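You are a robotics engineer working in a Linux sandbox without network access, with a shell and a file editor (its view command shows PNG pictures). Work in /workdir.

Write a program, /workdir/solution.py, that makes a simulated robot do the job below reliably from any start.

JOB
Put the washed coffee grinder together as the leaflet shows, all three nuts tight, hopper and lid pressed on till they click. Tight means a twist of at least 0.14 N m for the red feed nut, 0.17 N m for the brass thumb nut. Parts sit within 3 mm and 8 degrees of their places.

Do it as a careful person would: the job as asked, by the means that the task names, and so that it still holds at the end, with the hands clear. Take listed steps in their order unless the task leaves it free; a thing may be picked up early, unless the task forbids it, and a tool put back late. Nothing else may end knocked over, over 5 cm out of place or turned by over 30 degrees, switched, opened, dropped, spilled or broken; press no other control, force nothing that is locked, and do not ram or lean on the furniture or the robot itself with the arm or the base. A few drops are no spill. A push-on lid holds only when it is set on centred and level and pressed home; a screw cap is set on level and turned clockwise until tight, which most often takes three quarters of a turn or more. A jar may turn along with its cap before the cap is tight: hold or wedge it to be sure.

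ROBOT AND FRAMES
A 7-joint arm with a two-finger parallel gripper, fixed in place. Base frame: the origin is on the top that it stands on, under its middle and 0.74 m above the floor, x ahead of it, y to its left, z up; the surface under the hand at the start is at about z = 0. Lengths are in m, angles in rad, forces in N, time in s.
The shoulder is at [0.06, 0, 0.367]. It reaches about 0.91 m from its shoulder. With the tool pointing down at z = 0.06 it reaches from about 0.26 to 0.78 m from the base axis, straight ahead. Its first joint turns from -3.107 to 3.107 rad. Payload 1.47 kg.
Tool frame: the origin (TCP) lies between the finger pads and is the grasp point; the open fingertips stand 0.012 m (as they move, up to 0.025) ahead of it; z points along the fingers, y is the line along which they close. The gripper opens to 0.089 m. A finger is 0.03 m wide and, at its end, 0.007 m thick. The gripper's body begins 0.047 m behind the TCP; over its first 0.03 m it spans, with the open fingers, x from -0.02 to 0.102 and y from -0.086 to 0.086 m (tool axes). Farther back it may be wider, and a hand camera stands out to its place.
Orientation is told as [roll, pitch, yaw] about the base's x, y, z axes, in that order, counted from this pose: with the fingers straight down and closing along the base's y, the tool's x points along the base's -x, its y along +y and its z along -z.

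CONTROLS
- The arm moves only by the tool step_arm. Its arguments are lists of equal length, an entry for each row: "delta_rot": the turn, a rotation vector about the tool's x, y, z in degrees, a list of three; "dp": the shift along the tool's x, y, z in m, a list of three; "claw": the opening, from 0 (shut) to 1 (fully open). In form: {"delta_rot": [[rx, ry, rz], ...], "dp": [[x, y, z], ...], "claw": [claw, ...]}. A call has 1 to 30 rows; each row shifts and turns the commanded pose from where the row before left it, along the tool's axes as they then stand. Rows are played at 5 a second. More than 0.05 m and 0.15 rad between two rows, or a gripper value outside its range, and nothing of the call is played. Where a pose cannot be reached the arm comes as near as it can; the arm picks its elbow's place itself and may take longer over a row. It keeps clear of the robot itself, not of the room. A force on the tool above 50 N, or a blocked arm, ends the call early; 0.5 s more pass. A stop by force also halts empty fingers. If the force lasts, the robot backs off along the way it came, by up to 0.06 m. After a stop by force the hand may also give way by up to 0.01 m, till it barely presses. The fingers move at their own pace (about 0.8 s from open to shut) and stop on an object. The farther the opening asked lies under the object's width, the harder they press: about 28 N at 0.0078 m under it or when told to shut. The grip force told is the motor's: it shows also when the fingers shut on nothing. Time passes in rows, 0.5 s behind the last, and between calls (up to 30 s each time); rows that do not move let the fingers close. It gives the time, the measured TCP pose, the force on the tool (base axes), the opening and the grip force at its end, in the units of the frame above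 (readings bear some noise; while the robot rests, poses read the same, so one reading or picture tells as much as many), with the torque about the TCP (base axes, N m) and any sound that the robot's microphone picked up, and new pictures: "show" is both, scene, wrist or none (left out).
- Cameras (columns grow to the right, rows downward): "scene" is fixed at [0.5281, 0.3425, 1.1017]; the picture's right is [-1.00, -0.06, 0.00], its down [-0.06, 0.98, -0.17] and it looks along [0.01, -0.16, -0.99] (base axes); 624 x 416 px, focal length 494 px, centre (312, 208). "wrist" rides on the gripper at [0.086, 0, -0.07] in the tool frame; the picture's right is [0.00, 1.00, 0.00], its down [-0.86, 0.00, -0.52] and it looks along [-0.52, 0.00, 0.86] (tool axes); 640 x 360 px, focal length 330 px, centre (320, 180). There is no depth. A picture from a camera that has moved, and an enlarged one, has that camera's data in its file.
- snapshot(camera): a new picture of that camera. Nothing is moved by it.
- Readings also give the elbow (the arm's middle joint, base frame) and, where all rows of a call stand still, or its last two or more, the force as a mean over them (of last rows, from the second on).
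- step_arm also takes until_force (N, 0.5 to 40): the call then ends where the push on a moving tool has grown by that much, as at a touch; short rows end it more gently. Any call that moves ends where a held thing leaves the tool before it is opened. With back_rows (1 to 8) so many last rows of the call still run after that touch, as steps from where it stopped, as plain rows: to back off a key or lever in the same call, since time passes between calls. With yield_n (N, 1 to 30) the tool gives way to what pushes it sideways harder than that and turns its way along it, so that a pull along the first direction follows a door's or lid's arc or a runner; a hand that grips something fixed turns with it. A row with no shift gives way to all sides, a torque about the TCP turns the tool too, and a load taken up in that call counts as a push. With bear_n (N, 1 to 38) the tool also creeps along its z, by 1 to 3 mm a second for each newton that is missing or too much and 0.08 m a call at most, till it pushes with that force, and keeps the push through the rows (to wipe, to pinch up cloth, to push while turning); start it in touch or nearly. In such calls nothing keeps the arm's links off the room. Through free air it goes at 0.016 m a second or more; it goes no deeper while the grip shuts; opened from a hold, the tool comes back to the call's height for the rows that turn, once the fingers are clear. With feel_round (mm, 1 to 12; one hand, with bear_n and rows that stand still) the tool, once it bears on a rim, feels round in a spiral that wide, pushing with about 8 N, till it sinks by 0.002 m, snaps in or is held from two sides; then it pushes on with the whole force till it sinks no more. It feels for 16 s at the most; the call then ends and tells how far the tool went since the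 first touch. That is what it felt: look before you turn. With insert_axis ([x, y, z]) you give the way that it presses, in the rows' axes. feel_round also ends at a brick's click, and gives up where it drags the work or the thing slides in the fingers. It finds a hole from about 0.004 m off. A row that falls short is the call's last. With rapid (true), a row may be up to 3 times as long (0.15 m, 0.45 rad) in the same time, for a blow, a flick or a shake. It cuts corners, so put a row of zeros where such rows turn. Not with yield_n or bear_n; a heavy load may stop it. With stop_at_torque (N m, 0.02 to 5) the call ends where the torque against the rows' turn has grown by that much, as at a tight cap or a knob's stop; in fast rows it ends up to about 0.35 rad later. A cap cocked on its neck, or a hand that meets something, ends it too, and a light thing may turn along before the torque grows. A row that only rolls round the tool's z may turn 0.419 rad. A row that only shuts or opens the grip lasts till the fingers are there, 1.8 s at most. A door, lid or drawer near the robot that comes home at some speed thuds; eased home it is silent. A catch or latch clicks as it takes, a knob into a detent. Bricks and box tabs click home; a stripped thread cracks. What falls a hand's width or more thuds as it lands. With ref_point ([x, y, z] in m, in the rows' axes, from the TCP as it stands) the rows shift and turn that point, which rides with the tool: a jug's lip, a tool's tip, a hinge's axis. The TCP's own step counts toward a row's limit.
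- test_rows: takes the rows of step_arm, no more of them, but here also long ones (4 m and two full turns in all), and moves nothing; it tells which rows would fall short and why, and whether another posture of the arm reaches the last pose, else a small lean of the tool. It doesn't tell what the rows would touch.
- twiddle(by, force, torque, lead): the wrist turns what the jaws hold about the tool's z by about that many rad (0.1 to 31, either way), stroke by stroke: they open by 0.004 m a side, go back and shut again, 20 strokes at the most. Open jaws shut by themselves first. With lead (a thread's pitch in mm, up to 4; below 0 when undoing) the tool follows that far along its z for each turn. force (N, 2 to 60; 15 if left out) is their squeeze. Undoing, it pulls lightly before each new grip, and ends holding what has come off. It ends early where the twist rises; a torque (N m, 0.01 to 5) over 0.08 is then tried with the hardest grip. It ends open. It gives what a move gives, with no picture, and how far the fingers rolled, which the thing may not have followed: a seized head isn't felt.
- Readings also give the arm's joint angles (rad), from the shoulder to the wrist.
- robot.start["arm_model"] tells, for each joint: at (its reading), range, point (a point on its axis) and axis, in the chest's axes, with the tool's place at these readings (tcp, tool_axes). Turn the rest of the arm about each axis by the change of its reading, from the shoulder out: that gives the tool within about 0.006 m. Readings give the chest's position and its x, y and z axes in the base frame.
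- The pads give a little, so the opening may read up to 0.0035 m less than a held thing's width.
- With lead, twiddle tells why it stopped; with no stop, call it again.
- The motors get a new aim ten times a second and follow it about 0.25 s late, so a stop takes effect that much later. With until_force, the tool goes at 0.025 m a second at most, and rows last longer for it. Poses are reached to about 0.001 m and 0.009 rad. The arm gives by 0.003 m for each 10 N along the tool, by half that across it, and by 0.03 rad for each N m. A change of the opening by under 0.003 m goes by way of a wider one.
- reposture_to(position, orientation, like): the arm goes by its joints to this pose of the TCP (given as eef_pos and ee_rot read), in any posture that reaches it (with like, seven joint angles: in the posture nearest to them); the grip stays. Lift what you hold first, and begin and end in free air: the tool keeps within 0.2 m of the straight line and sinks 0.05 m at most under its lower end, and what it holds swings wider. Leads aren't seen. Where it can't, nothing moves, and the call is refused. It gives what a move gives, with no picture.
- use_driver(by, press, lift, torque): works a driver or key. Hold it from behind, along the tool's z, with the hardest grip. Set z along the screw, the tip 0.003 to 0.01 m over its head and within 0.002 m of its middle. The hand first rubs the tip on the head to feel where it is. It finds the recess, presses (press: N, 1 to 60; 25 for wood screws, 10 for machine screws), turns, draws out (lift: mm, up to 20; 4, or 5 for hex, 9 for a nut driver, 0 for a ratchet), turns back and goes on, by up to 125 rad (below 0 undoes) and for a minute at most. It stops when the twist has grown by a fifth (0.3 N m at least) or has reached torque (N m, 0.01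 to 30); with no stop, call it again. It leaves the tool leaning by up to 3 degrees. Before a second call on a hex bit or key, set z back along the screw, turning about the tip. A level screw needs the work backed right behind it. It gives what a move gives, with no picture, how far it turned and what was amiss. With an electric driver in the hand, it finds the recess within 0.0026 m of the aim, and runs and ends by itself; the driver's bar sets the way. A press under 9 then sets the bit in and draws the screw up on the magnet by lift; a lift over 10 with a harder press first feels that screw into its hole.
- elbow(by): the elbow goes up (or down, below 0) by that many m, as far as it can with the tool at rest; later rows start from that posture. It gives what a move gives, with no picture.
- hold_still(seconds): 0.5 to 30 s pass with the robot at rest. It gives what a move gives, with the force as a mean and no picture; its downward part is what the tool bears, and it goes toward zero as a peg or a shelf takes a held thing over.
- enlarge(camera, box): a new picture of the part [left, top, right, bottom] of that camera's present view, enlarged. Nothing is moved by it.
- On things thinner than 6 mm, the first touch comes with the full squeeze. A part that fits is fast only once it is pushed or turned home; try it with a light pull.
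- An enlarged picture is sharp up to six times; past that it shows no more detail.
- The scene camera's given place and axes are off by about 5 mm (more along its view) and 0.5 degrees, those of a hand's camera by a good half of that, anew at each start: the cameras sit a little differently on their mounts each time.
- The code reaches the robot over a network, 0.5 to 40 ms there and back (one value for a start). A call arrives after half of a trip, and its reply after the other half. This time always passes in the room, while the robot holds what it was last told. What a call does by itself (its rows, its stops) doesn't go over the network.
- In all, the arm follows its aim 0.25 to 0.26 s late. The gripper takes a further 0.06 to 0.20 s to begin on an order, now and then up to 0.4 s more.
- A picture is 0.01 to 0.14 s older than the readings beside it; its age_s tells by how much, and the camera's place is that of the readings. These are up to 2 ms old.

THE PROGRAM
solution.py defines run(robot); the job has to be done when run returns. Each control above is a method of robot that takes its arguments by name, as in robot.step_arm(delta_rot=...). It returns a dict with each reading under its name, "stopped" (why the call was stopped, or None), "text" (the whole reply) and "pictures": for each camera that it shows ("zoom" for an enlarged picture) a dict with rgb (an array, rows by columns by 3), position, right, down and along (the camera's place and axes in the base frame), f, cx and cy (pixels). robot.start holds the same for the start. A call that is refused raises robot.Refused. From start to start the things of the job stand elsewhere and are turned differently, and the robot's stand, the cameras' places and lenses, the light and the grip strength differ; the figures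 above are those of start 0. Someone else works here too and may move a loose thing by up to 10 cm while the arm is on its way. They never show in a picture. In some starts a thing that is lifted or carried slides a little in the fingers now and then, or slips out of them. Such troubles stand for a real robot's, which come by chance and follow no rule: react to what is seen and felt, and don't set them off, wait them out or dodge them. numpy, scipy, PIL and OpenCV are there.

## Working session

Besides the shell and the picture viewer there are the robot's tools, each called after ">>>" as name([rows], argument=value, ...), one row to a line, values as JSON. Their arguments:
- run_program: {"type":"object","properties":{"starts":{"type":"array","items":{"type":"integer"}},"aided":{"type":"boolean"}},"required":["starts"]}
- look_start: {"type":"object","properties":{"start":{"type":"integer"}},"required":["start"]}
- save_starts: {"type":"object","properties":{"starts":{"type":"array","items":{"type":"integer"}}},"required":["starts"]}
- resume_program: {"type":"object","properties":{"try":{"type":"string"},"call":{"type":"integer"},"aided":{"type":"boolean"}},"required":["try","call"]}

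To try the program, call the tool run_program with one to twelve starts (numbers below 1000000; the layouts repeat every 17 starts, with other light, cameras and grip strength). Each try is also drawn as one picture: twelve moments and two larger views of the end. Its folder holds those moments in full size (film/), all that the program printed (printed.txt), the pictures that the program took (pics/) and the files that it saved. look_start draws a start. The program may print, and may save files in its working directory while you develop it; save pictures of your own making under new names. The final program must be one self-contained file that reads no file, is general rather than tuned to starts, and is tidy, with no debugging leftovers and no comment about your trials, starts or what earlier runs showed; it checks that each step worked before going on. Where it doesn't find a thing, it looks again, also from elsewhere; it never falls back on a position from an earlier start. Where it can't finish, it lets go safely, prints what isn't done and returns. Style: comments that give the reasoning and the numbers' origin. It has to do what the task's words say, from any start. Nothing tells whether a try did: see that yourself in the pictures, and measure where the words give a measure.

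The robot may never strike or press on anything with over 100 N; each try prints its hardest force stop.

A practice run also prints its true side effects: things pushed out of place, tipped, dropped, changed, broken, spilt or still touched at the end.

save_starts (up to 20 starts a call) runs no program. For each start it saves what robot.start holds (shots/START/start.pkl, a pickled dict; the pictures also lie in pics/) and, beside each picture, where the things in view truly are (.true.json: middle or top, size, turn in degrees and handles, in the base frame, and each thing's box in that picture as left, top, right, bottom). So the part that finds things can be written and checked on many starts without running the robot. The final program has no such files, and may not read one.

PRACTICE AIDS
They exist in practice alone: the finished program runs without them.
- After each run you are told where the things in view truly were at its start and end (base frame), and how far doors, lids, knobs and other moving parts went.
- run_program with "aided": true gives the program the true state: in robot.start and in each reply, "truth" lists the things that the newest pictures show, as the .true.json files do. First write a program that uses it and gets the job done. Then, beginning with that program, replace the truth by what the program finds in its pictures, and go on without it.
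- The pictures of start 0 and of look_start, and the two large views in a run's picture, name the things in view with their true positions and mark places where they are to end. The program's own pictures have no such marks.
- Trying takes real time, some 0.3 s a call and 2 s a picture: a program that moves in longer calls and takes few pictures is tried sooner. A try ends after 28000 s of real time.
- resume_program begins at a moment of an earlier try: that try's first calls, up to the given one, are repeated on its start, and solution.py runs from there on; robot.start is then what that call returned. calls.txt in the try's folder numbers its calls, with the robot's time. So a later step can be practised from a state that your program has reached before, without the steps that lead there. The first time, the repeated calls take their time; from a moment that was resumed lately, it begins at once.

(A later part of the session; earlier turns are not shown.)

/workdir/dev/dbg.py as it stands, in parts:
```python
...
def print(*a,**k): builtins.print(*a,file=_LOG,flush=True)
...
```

```bash
cd /workdir; sed -n '/DROP 2 cone/,/DROP 3/p' runs/037_start5/log.txt | cut -c1-210 | head -60; grep wall runs/037_start5/log.txt | grep leaflet
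```

```text
DROP 2 cone burr [-0.56  2.49] {'[  0.  -0. 114.] tilt 4'}
   fit35 see_on_seat share 0.36 delta [0.38 0.48 7.21] r[-0.21  0.2   0.61] 
   fit36 see_on_seat share 0.49 delta [ 0.32  0.18 14.81] r[-0.24  0.21  1.66] 
   fit37 fit_base share 0.76 delta [ 0.02 -0.19  0.  ] r[-0.   -0.   -0.12] 
   fit38 fit_base share 0.69 delta [0.07 0.02 0.  ] r[-0.   -0.    0.06] 
   base now [ 402.86 -267.45    0.  ] r[ -0.     0.   136.66]
   fit39 see_on_seat share 0.39 delta [0.43 0.06 7.57] r[-0.09  0.05  0.45] 
   fit40 see_on_seat share 0.53 delta [ 0.22  0.34 14.8 ] r[-0.28  0.28 -1.35] 
cone burr: it is not to be seen on its seat
   recover t504 wall 472 #397 p [ 418.2 -254.2  219.6] err [-0.19  0.19  0.38] w 36.7 F [-0.7 -0.2 -0.2] tw 1.4 lean 0.0 q7 -1.5
   swung to 0.25: 0.21 room 165 err [0.2 0.  0.1]
   swung to 0.00: -0.01 room 152 err [-0.27 -0.11 -0.29]
   swung to -0.50: -0.49 room 257 err [-0.2 -0.2 -0.2]
   swung to 0.00: -0.45 room 210 err [ 0.   0.1 -0.1]
   search ['0.24 [  0.  -0. 106.] t177', '0.23 [  0.  -0. 112.] t5', '0.23 [  0.  -0. 113.] t6', '0.22 [ -0.  -1. 113.] t3']
   swung to 0.00: -0.51 room 196 err [-0.28  0.28 -0.12]
   swung to 0.00: -0.10 room 194 err [-0.35  0.14 -0.39]
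   fit41 examine share 1.00 delta [-32.12 -36.42 -96.27] r[51.91 42.83 84.33] tilt 119
cone burr: the hand cannot get at it
   recover t650 wall 647 #526 p [ 422.8 -248.9  222.6] err [-0.24  0.21  0.3 ] w 36.7 F [ 1.  -1.  -0.6] tw 1.4 lean 0.0 q7 -1.4
   swung to 0.00: -0.05 room 121 err [-0.13 -0.27 -0.32]
   swung to -0.25: -0.23 room 263 err [-0.46 -0.16  0.28]
   search ['0.23 [  0.   0. 105.] t175', '0.22 [  0.  -1. 113.] t6', '0.22 [ -0.  -1. 114.] t4', '0.22 [ -1.  -1. 105.] t162']
   swung to 0.00: -0.06 room 196 err [-0.27  0.02 -0.1 ]
   fit42 examine share 0.75 delta [0.06 0.49 0.28] r[-0.61 -1.13  8.43] tilt 176
   fit43 examine share 0.77 delta [ 0.01  0.01 -0.1 ] r[-0.04  0.6   5.08] tilt 176
   picked cone burr t831 wall 900 #692 p [ 406.  -264.9  215.1] err [ 0.84 -0.25 -1.33] w 30.4 F [-0.5 -0.2 -0.8] tw -1.7 lean 0.1 q7 1.8
   fit44 fit_in_hand share 0.42 delta [ 0.04  0.02 -0.04] r[-0.03 -0.09  0.25] 
   fit45 fit_in_hand share 0.49 delta [-0.09  0.08  0.07] r[ 0.   -0.47 -0.67] 
   in hand False moved [0. 0. 0.] r[0. 0. 0.]
   ARM ROOM 28 #697 [-0.02  0.9  -0.01  1.93 -0.49  1.38  2.98]
   set down tilt 118 t846 wall 920 #699 p [ 342.3 -112.7  121.3] err [0.17 2.73 1.2 ] w 42.5 F [ 0.4 -0.6  0.2] tw -2.2 lean 1.1 q7 2.9
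   swung to -0.75: -0.75 room 103 err [0.07 0.43 0.2 ]
   swung to -0.75: -0.76 room 146 err [ 0.27  0.13 -0.2 ]
   swung to -0.75: -0.75 room 189 err [-0.53 -0.17  0.1 ]
   swung to 0.75: 0.65 room 277 err [-0.13  0.13  0.2 ]
     > t868.2 z 344.8 w 42.5 stopped in row 26: the arm was blocked (forearm on something outside); the commanded pose is now the measured one {'the forearm leant on something, up to 114 N': '', 'hardest press 
   ARM ROOM -12 #714 [ 0.12 -1.32 -0.67  2.92 -0.7   0.93  0.1 ]
cone burr: the hand did not get there: stopped in row 26: the arm was blocked (forearm on something outside); the commanded pose is now the measured one
   recover t868 wall 939 #714 p [ 333.6 -127.2  344.8] err [0. 0. 0.] w 42.5 F [-0.7 -1.1  0.2] tw 0.3 lean 0.6 q7 0.1
     > t869.5 z 344.4 w 42.5  {'the forearm leant on something, up to 12 N': '', 'hardest press of base, trunk or arm so far': '111 N', 'stops so far': 1}
     > t870.5 z 344.0 w 42.5  {'hardest press of base, trunk or arm so far': '111 N', 'stops so far': 1}
   swung to -0.25: -0.26 room 86 err [ 0.   0.  -0.8]
     > t872.9 z 212.5 w 42.5  {'hardest press of base, trunk or arm so far': '111 N', 'stops so far': 1}
     > t873.9 z 212.6 w 42.5  {'hardest press of base, trunk or arm so far': '111 N', 'stops so far': 1}
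     > t876.2 z 211.4 w 42.5  {'hardest press of base, trunk or arm so far': '111 N', 'stops so far': 1}
     > t877.2 z 211.5 w 42.5  {'hardest press of base, trunk or arm so far': '111 N', 'stops so far': 1}
   swung to 0.50: 0.45 room 222 err [0.23 0.1  0.1 ]
     > t881.0 z 127.1 w 42.5  {'hardest press of base, trunk or arm so far': '111 N', 'stops so far': 1}
     > t882.0 z 127.4 w 42.5  {'hardest press of base, trunk or arm so far': '111 N', 'stops so far': 1}
     > t887.0 z 201.0 w 42.5  {'hardest press of base, trunk or arm so far': '111 N', 'stops so far': 1}
     > t888.2 z 201.7 w 42.5  {'hardest press of base, trunk or arm so far': '111 N', 'stops so far': 1}
     > t889.2 z 201.9 w 42.5  {'hardest press of base, trunk or arm so far': '111 N', 'stops so far': 1}
     > t890.3 z 201.8 w 42.5  {'hardest press of base, trunk or arm so far': '111 N', 'stops so far': 1}
     > t891.3 z 202.0 w 42.5  {'hardest press of base, trunk or arm so far': '111 N', 'stops so far': 1}
   swung to -0.25: -0.22 room 128 err [0.05 0.35 0.33]
     > t893.6 z 126.1 w 42.5  {'hardest press of base, trunk or arm so far': '111 N', 'stops so far': 1}
     > t894.6 z 126.0 w 42.5  {'hardest press of base, trunk or arm so far': '111 N', 'stops so far': 1}
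   fit46 examine share 0.84 delta [-0.31 -0.77 -0.6 ] r[-0.19 -0.4  -6.3 ] tilt 0
     > t896.8 z 126.0 w 42.5  {'hardest press of base, trunk or arm so far': '111 N', 'stops so far': 1}
   wall [(135.1, 0.275)] leaflet 0.78 [ 455.02 -582.14    0.  ] r[  0.    -0.   133.57]
```

```bash
cd /workdir; sed -n '/fitted: red feed/,/robot refused/p' runs/037_start7/log.txt | cut -c1-210 | head -40; tail -32 runs/037_start7/calls.txt | head -22; sed -n '/no grip on it/,$p' runs/037_start2/log.txt | cut -c1-200 | head -12;  grep -B28 'no grip on it' runs/037_start2/log.txt | grep -v "^   fit"| cut -c1-200
```

```text
fitted: red feed nut
   swung to 0.00: -0.07 room 202 err [0.3  0.1  0.48]
   fit38 measure share 0.92 delta [ 0.12 -0.06 -0.  ] r[ 0.  0. -0.] 
   fit39 measure share 0.91 delta [ 0.04 -0.03 -0.  ] r[-0.  0.  0.] 
   fit40 fit_in_hand share 0.86 delta [ 0.01 -0.03  0.01] r[ 0.01  0.03 -0.  ] 
   picked spacer sleeve t515 wall 447 #304 p [ 252.6 -162.1  125.4] err [ 2.11 -0.78  0.92] w 17.8 F [ 0.7 -0.3 -0.5] tw -0.1 lean -0.2 q7 0.0
     > t517.7 z 190.6 w 5.0 stopped in row 10: the held thing left the tool; the commanded pose is now the measured one {'heard': 'thud'}
spacer sleeve: it has slipped out of the fingers
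   recover t518 wall 449 #305 p [ 368.  -345.2  190.6] err [0. 0. 0.] w 5.0 F [-1.1  0.1 -0.4] tw 0.0 lean -0.2 q7 -0.0
spacer sleeve: the robot refused: it found no way there; nothing moved
406 578.9 s test_rows
407 579.1 s test_rows
408 579.4 s test_rows
409 579.6 s test_rows
410 579.9 s test_rows
411 580.7 s test_rows
412 580.9 s test_rows
413 581.1 s test_rows
414 581.3 s test_rows
415 581.6 s test_rows
416 581.8 s test_rows
417 582.1 s test_rows
418 582.3 s test_rows
419 582.7 s test_rows
420 583.0 s test_rows
421 583.7 s test_rows
422 585.8 s test_rows
423 586.1 s test_rows
424 586.4 s test_rows
425 586.7 s test_rows
426 587.1 s test_rows
427 588.1 s test_rows
spacer sleeve: no grip on it will do for fitting it
   recover t841 wall 676 #500 p [ 167.3 -283.9  120.8] err [-0.2  0.3  0.1] w 29.4 F [-0.6 -0.1 -0.2] tw -1.5 lean 0.3 q7 2.3
   picked spacer sleeve t856 wall 688 #511 p [ 155.9 -286.9  116.1] err [-0.9   0.59 -3.19] w 17.1 F [ 0.3 -0.5  0. ] tw -1.6 lean 0.1 q7 1.9
   fit64 fit_in_hand share 0.79 delta [-0.06  0.01  0.11] r[ 0.   -0.33  0.  ] 
   in hand True moved [0.36 0.1  0.07] r[ 0.   -0.83  0.  ]
   set down tilt 26 t871 wall 706 #518 p [ 467.4 -142.8  121.6] err [-1.9  1.4 -0.1] w 30.4 F [-0.6  0.  -0.3] tw -2.2 lean 1.2 q7 2.9
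   swung to 0.75: 0.82 room 237 err [-0.19  0.17 -0.9 ]
   fit65 examine share 0.96 delta [ 3.99  2.39 -4.41] r[-24.56  11.97  59.29] tilt 0
   fit66 measure share 0.92 delta [-0.03  0.05  0.  ] r[ 0.  0. -0.] 
   fit67 measure share 0.93 delta [ 0.04 -0.01  0.  ] r[ 0.  0. -0.] 
   fit68 fit_in_hand share 0.83 delta [ 0.01 -0.    0.01] r[ 0.    0.07 -0.  ] 
   picked spacer sleeve t918 wall 749 #545 p [ 466.1 -145.7  122.6] err [ 0.84 -0.77  0.6 ] w 17.1 F [0.1 0.3 0. ] tw -0.1 lean 0.0 q7 0.3
   swung to 0.75: 0.46 room 144 err [0.1 0.1 0.2]
   picked spacer sleeve t687 wall 558 #405 p [ 151.2 -282.8  121.1] err [ 1.1  -0.79  0.34] w 20.0 F [-0.8  0.   0.4] tw 0.1 lean 0.0 q7 -0.0
   in hand False moved [0. 0. 0.] r[0. 0. 0.]
   swung to 0.25: 0.08 room 134 err [ 0.2   0.11 -0.26]
   set down tilt 90 t706 wall 584 #414 p [ 154.5 -295.1  119.6] err [ 0.4 -0.4 -0.7] w 29.6 F [0.  0.1 0.1] tw 2.2 lean -0.0 q7 -2.2
   swung to -0.25: -0.24 room 149 err [ 0.42  0.31 -0.09]
   swung to 0.75: 0.42 room 143 err [ 0.2 -0.2  0.1]
   picked spacer sleeve t744 wall 606 #439 p [ 164.9 -287.   120.2] err [-1.47 -1.26  2.1 ] w 17.5 F [-0.3  0.  -0.2] tw 0.6 lean 0.0 q7 -0.6
   in hand True moved [-0.41  0.05  0.16] r[0.   0.72 0.  ]
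   set down tilt 90 t758 wall 615 #446 p [ 157.8 -295.   118. ] err [-0.7  0.6 -0.3] w 29.8 F [-0.2 -0.1  0. ] tw 0.0 lean 0.0 q7 0.0
   swung to 0.50: 0.02 room 127 err [ 0.2 -0.4 -0.2]
   swung to -0.25: -0.24 room 153 err [0.33 0.08 0.39]
   swung to 0.75: 0.37 room 144 err [0.12 0.02 0.19]
   picked spacer sleeve t802 wall 638 #476 p [ 160.7 -286.2  120.5] err [0.89 0.61 2.03] w 18.1 F [-1.  -0.7  0. ] tw -0.0 lean -0.0 q7 0.1
   in hand True moved [-0.22  0.02 -0.18] r[ 0.    0.77 -0.  ]
   swung to 0.25: -0.05 room 132 err [ 0.19 -0.29 -0.37]
   set down tilt 90 t822 wall 661 #485 p [ 154.1 -291.4  116.8] err [-1.  -1.5 -1.5] w 29.4 F [ 0.5  0.2 -0.1] tw 1.5 lean 0.0 q7 -1.5
   swung to 0.25: 0.19 room 131 err [-0.2 -0.1  0.1]
   swung to -0.25: -0.23 room 143 err [0.44 0.22 0.3 ]
spacer sleeve: no grip on it will do for fitting it
```

```bash
cd /workdir; sed -n '/DROP 4 brass/,$p' runs/037_start10/log.txt | cut -c1-230 | grep -v "swung\|fit_base" | head -48; grep -B9 "sticks 64" runs/037_start4/log.txt | cut -c1-420; grep -B9 "sticks 34" runs/037_start7/log.txt | cut -c1-420
```

```text
DROP 4 brass thumb nut [11.16  2.67] {'[-137.   85.   13.] tilt 90', '[-343.  -79.    8.] tilt 180'}
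   fit118 see_on_seat share 0.13 delta [ 0.   -0.04  3.54] r[-0.01  0.02  0.  ] 
   fit119 see_on_seat share 0.24 delta [ 0.61 -0.81 -0.11] r[0.35 0.2  0.  ] 
   base now [ 334.68 -260.71   -0.  ] r[   0.     -0.   -114.74]
   fit122 see_on_seat share 0.31 delta [ 0.23 -0.22  7.98] r[ 0.09 -0.07  0.  ] 
   fit123 see_on_seat share 0.23 delta [ 0.75 -0.8   1.75] r[0.15 0.44 0.  ] 
brass thumb nut: it is not to be seen on its seat
   recover t2046 wall 2040 #1536 p [ 370.5 -192.9  238. ] err [-0.55  0.65 -0.05] w 30.9 F [ 1.1 -0.9 -0.8] tw 1.5 lean 0.0 q7 -1.3
   fit124 examine share 0.91 delta [-0.53 -0.24 -0.18] r[-0.17  0.1   0.21] tilt 90
   picked brass thumb nut t2085 wall 2061 #1561 p [ 468.9 -172.5  121.6] err [ 0.27  0.18 -0.93] w 23.9 F [-0.5  0.1 -0.3] tw -1.9 lean 0.1 q7 2.0
   fit125 fit_in_hand share 0.90 delta [-0.11  0.01  0.14] r[ 0.   -0.09 -0.  ] 
   in hand True moved [-0.26  0.03  0.23] r[ 0.   -0.29  0.  ]
   set down tilt 28 t2099 wall 2070 #1568 p [ 514.4 -175.3  119.6] err [-0.3  0.6 -0.4] w 37.4 F [-0.3  0.5 -0.9] tw -1.5 lean 1.2 q7 2.6
   fit126 examine share 0.92 delta [-1.31  1.36 -3.99] r[-27.43   5.28  13.48] tilt 0
   fit127 measure share 0.95 delta [-0.03 -0.17 -0.  ] r[-0. -0. -0.] 
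   fit128 measure share 0.93 delta [ 0.04  0.   -0.  ] r[-0. -0. -0.] 
   fit129 fit_in_hand share 0.97 delta [-0.03  0.01  0.03] r[-0.07  0.02  0.  ] 
   picked brass thumb nut t2131 wall 2087 #1592 p [ 510.7 -180.7  120.7] err [-0.88  0.98 -0.19] w 24.5 F [-0.2  0.2  0. ] tw 0.0 lean -0.0 q7 0.1
   fit131 fit_in_hand share 0.92 delta [-0.07  0.    0.07] r[-0.02 -0.   -0.  ] 
   in hand True moved [-0.18  0.01  0.17] r[-0.05  0.03  0.  ]
   over t2142 [-59.93  -0.28 138.98] r[-0.04  0.21 15.06] F [ 0.1  0.9 -0.5]
   lowered t2144 [-60.2   -0.17 129.28] r[ 0.05  0.02 14.95] F [ 0.3 -0.4 -0.6]
   fit132 see_on_seat share 0.96 delta [-0.05  0.39  7.25] r[-0.36  0.19  0.  ] 
   put on t2147 wall 2101 #1608 p [ 359.1 -207.1  186.3] err [-0.07  0.27 -0.7 ] w 30.1 F [ 0.2  1.  -0.6] tw -1.4 lean -0.0 q7 1.4
     > t2219.5 z 154.1 w 37.7  {'fingers rolled': 18.151, 'strokes': 7}
     > t2278.8 z 150.7 w 37.4  {'fingers rolled': 15.708, 'strokes': 6}
     > t2312.2 z 148.7 w 37.4 the twist at the wrist rose to the torque asked for {'fingers rolled': 4.084, 'strokes': 4}
   fit133 see_on_seat share 0.95 delta [-0.27  0.04 -0.25] r[-0.04 -0.4   0.  ] 
   tight t2315 wall 2276 #1625 p [ 359.3 -206.4  194.7] err [ 0.   -0.3   0.45] w 37.4 F [ 0.3  0.9 -0.4] tw -0.1 lean 0.0 q7 0.2
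fitted: brass thumb nut
   fit134 examine share 0.91 delta [-0.94 -2.13 -4.45] r[-0.06  0.06 -3.95] tilt 0
   fit135 measure share 0.78 delta [ 1.23  0.03 -0.  ] r[-0.  0. -0.] 
   fit136 measure share 0.78 delta [10.23  9.03 -0.  ] r[-0.  0. -0.] 
   fit137 measure share 0.65 delta [-0.   -0.01 -0.  ] r[ 0.  0. -0.] 
   fit138 fit_in_hand share 0.65 delta [ 0.02 -0.06  0.04] r[ 0.06  0.07 -0.  ] 
   picked brass thumb nut t2359 wall 2305 #1665 p [407.4  85.7 122.9] err [0.43 1.5  2.01] w 24.3 F [-0.5  0.  -0.2] tw -0.0 lean -0.0 q7 0.1
   fit140 fit_in_hand share 0.77 delta [-0.07  0.    0.07] r[ 0.05 -0.09 -0.  ] 
   in hand True moved [-0.3  -0.01  0.13] r[ 0.12 -0.22 -0.  ]
   over t2371 [ 59.79   0.58 138.8 ] r[  0.14  -0.15 -15.17] F [ 0.8 -0.6 -0.3]
   lowered t2372 [ 60.1    0.39 136.2 ] r[  0.14  -0.15 -15.17] F [-0.1 -0.1  0. ]
   spiral True 25 (60.2,0.7,136.2|-1,-2,5|-0.01) (60.3,0.7,136.2|-2,-0,4|0.01) (60.4,0.7,136.2|-1,-2,5|-0.03) (60.3,0.8,136.2|-1,-2,5|0.00) (60.4,1.0,136.2|1,-1,4|-0.04) (60.4,1.0,136.2|-0,-0,4|-0.02) (60.3,0.9,136.2|-0,0,3|0.03) 
   lowered t2401 [ 62.53   0.17 125.61] r[  0.23  -0.37 -15.17] F [-2.  -3.1  1.1]
   fit141 see_on_seat share 0.43 delta [-0.37  0.08  7.15] r[-0.04  0.1  -0.  ] 
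   fit142 see_on_seat share 0.90 delta [-0.12  0.03 -3.36] r[-0.12 -0.36 -0.  ] 
   base now [ 334.84 -260.67   -0.  ] r[   0.     -0.   -114.74]
   put on t2434 wall 2382 #1729 p [ 312.7 -285.5  273. ] err [0.08 0.6  0.6 ] w 30.4 F [-0.4  0.4 -0.1] tw -1.4 lean -0.0 q7 1.3
   fit145 see_on_seat share 0.41 delta [-0.22 -0.43 -0.  ] r[-0.06 -0.16  0.  ] 
   fit146 see_on_seat share 0.88 delta [-0.62  0.26 -4.  ] r[ 0.03 -0.18  0.  ] 
   fit40 fit_in_hand share 0.94 delta [ 0.07  0.01 -0.02] r[-0.   -0.04  0.  ] 
   picked spacer sleeve t448 wall 406 #246 p [222.6 -15.4 125.6] err [-1.63  0.39 -0.53] w 17.8 F [ 0.2  0.1 -0.4] tw 0.6 lean -0.5 q7 -0.3
   fit41 fit_base share 0.67 delta [-0.15  0.02  0.  ] r[-0.    0.    0.07] 
   fit42 fit_in_hand share 0.40 delta [-0.06  0.03 -0.06] r[ 0.07 -0.1   0.  ] 
   fit43 fit_in_hand share 0.80 delta [-0.74 -0.09  0.19] r[ 0.03 -0.07 -0.  ] 
   in hand True moved [-3.12 -0.14  1.79] r[ 0.06  2.24 -0.03]
   over t458 [-59.93   0.17 138.4 ] r[   0.06   -0.02 -164.92] F [-0.1 -0.4 -0.3]
   lowered t460 [-60.32   0.27 134.5 ] r[   0.06   -0.02 -164.92] F [ 0.1 -0.5  0.9]
   spiral False 61 (-60.4,0.1,134.5|1,1,6|0.00) (-60.5,0.0,134.5|1,1,6|-0.01) (-60.6,-0.1,134.5|1,1,6|-0.02) (-60.6,-0.1,134.5|1,1,6|-0.01) (-60.3,-0.6,134.5|-1,1,6|0.01) (-60.3,-0.7,134.5|-1,1,5|0.02) (-60.2,-0.7,134.5|0,1,5|0.01) (-60.2,-0.7,134.5|1,-1,5|-0.01) (-60.2,-0.7,134.5|1,-1,5|-0.01) (-60.4,-0.7,134.5|2,0,9|0.02) (-60.6,-0.7,134.5|2,0,9|-0.01) (-60.7,-0.8,134.5|2,0,9|0.01) (-60.9,-0.8,134.4|1,1,6|-0.02) (-
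spacer sleeve: it sticks 64 mm short of its place
   fit13 measure share 0.90 delta [-0.01 -0.    0.  ] r[0.   0.   0.01] 
   fit14 fit_in_hand share 0.79 delta [-0.01 -0.01  0.03] r[-0.06 -0.09 -0.  ] 
   picked grounds sweeper t126 wall 131 #95 p [ 386.7 -221.1  127.5] err [-0.79  0.85  0.52] w 20.7 F [-0.7  0.2 -0.9] tw -1.0 lean 0.0 q7 1.0
   fit15 fit_base share 0.84 delta [-0.29  0.23 -0.  ] r[-0.    0.   -0.06] 
   fit16 fit_in_hand share 0.68 delta [ 0.05 -0.01 -0.07] r[0.04 0.14 0.19] 
   in hand True moved [-0.13  0.03 -0.19] r[0.03 0.28 0.9 ]
   over t136 [ -0.1    0.6  123.72] r[ -0.13   0.14 -90.38] F [-0.8  0.7  0.2]
   lowered t140 [  0.27  -0.25 103.92] r[ -0.04   0.06 -90.38] F [-1.1  0.7  0.8]
   spiral False 61 (0.2,-0.2,103.7|4,-1,6|-0.02) (0.3,-0.2,103.7|3,-1,5|-0.03) (0.2,-0.3,103.7|5,-1,6|-0.07) (0.3,-0.3,103.7|3,-0,5|-0.04) (0.3,-0.3,103.7|3,-0,5|-0.01) (0.3,-0.3,103.7|1,0,4|-0.04) (0.4,-0.3,103.7|0,-1,4|0.00) (0.4,-0.2,103.6|1,-1,6|-0.04) (0.2,-0.2,103.6|3,-2,7|-0.04) (0.3,-0.3,103.6|3,-1,7|0.00) (0.3,-0.2,103.6|4,-2,8|-0.03) (0.2,-0.3,103.7|4,-2,7|-0.02) (0.2,-0.3,103.7|4,0,7|0.00) (0.3,-0.3,103.6|
grounds sweeper: it sticks 34 mm short of its place
```

```bash
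cd /workdir; sed -n '/fit146/,$p' runs/037_start10/log.txt | cut -c1-190 | grep -v "swung\|fit_base" | head -14; cd runs/037_start10; python3 - <<'E'
import cv2,numpy as np,glob
fs=['fit134.jpg','fit137.jpg','fit140.jpg','fit142.jpg','fit142b.jpg','fit146b.jpg']
ims=[cv2.resize(cv2.imread(f),(533,300)) for f in fs]
cv2.imwrite('/tmp/a.png',np.vstack([np.hstack(ims[:3]),np.hstack(ims[3:])]))
E
```

```text
   fit146 see_on_seat share 0.88 delta [-0.62  0.26 -4.  ] r[ 0.03 -0.18  0.  ] 
   fit147 see_on_seat share 0.41 delta [-0.31 -0.22 -0.26] r[-0.11 -0.3   0.  ] 
   fit148 see_on_seat share 0.87 delta [-0.26 -0.01 -3.44] r[-0.09 -0.46  0.  ] 
   fit149 see_on_seat share 0.40 delta [-0.21 -0.2  -0.41] r[-0.21 -0.3   0.  ] 
   fit150 see_on_seat share 0.92 delta [-0.56  0.05 -4.04] r[-0.04 -0.17  0.  ] 
brass thumb nut: the fingers met something on the way down
   recover t2506 wall 2423 #1797 p [ 309.9 -314.7  146.5] err [0.22 1.05 0.  ] w 36.1 F [-0.9  0.5  1. ] tw 0.1 lean 0.0 q7 -0.2
   fit151 see_on_seat share 0.39 delta [-0.29 -0.36 -0.57] r[-0.19 -0.34  0.  ] 
   fit152 see_on_seat share 0.90 delta [-0.47 -0.14 -3.49] r[-0.1  -0.43  0.  ] 
   fit153 see_on_seat share 0.38 delta [-0.23 -0.21 -0.29] r[-0.26 -0.26  0.  ] 
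   fit154 see_on_seat share 0.89 delta [-0.33 -0.04 -3.56] r[-0.15 -0.26 -0.  ] 
   fit155 see_on_seat share 0.41 delta [-0.16 -0.05 -0.67] r[-0.23 -0.29  0.  ] 
   fit156 see_on_seat share 0.87 delta [-0.57 -0.06 -3.94] r[-0.05 -0.14  0.  ] 
   fit157 see_on_seat share 0.39 delta [-0.38 -0.35 -0.69] r[-0.17 -0.35  0.  ] 
```

View /tmp/a.png

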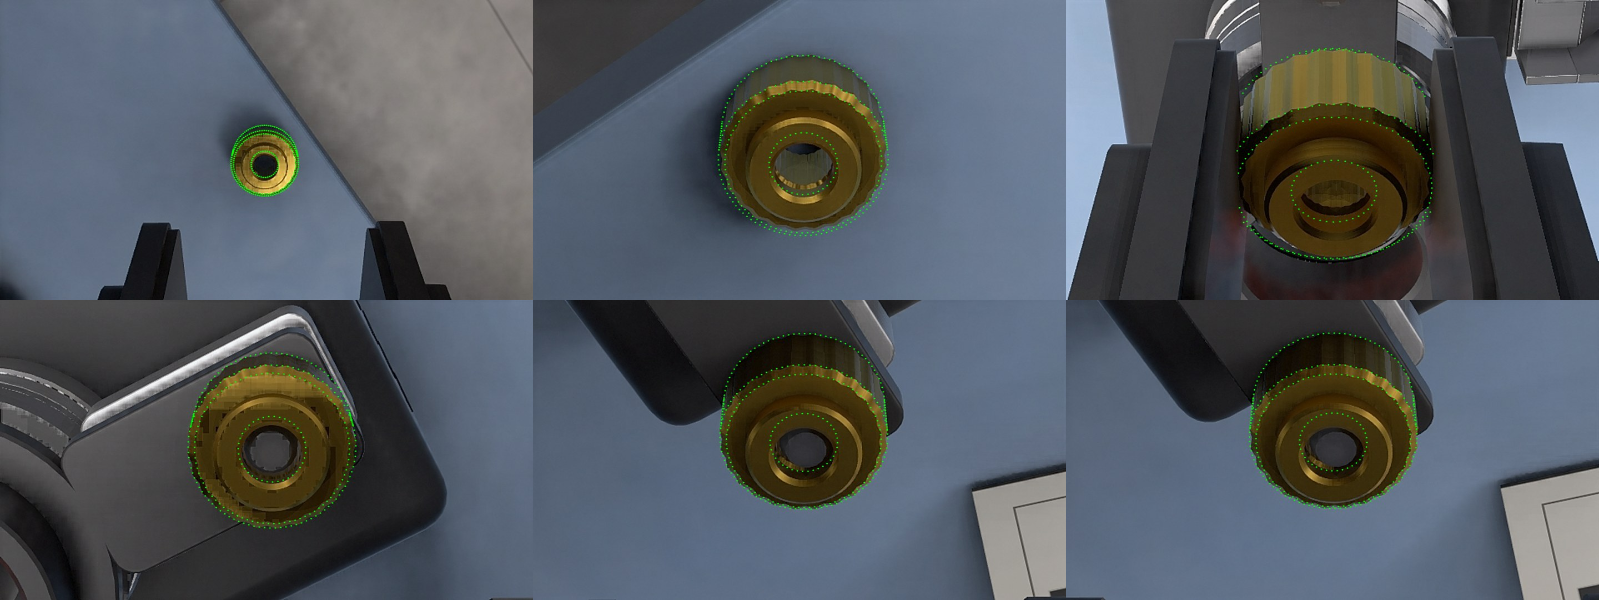

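```bash
cd /workdir; sed -n '304,400p' runs/037_start7/calls.txt | awk '{print $4}' | uniq -c | tr '\n' ' '; echo; sed -n '/it has slipped/,$p' runs/037_start7/log.txt | head -8 | cut -c1-200; grep "wall \[" runs/037_start7/log.txt;  python3 - <<'E'
import cv2,numpy as np,glob
fs=sorted(glob.glob('/workdir/runs/037_start7/film/*'))
print(fs[-4:])
E
```

```text
      3 step_arm       1 test_rows       1 step_arm       1 hold_still       2 snapshot       8 enlarge       1 test_rows       1 step_arm       1 hold_still       1 enlarge       1 test_rows       1 step_arm      75 test_rows 
spacer sleeve: it has slipped out of the fingers
   recover t518 wall 449 #305 p [ 368.  -345.2  190.6] err [0. 0. 0.] w 5.0 F [-1.1  0.1 -0.4] tw 0.0 lean -0.2 q7 -0.0
spacer sleeve: the robot refused: it found no way there; nothing moved
   recover t543 wall 476 #326 p [ 252.  -159.   274.7] err [ 0.45 -1.34 -0.47] w 5.0 F [ 0.4 -0.6 -0.2] tw -0.8 lean 0.3 q7 0.2
spacer sleeve: the robot refused: it found no way there; nothing moved
   recover t543 wall 493 #343 p [ 252.  -159.   274.7] err [ 0.45 -1.34 -0.47] w 5.0 F [ 0.4 -0.6 -0.2] tw -0.8 lean 0.3 q7 0.2
spacer sleeve: the robot refused: it found no way there; nothing moved
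   recover t543 wall 509 #360 p [ 252.  -159.   274.7] err [ 0.45 -1.34 -0.47] w 5.0 F [ 0.4 -0.6 -0.2] tw -0.8 lean 0.3 q7 0.2
   wall [(134.7, 0.427)] leaflet 0.78 [ 364.5  -748.87    0.  ] r[ -0.     0.   139.23]
['/workdir/runs/037_start7/film/08_264s.png', '/workdir/runs/037_start7/film/09_329s.png', '/workdir/runs/037_start7/film/10_513s.png', '/workdir/runs/037_start7/film/11_592s.png']
```

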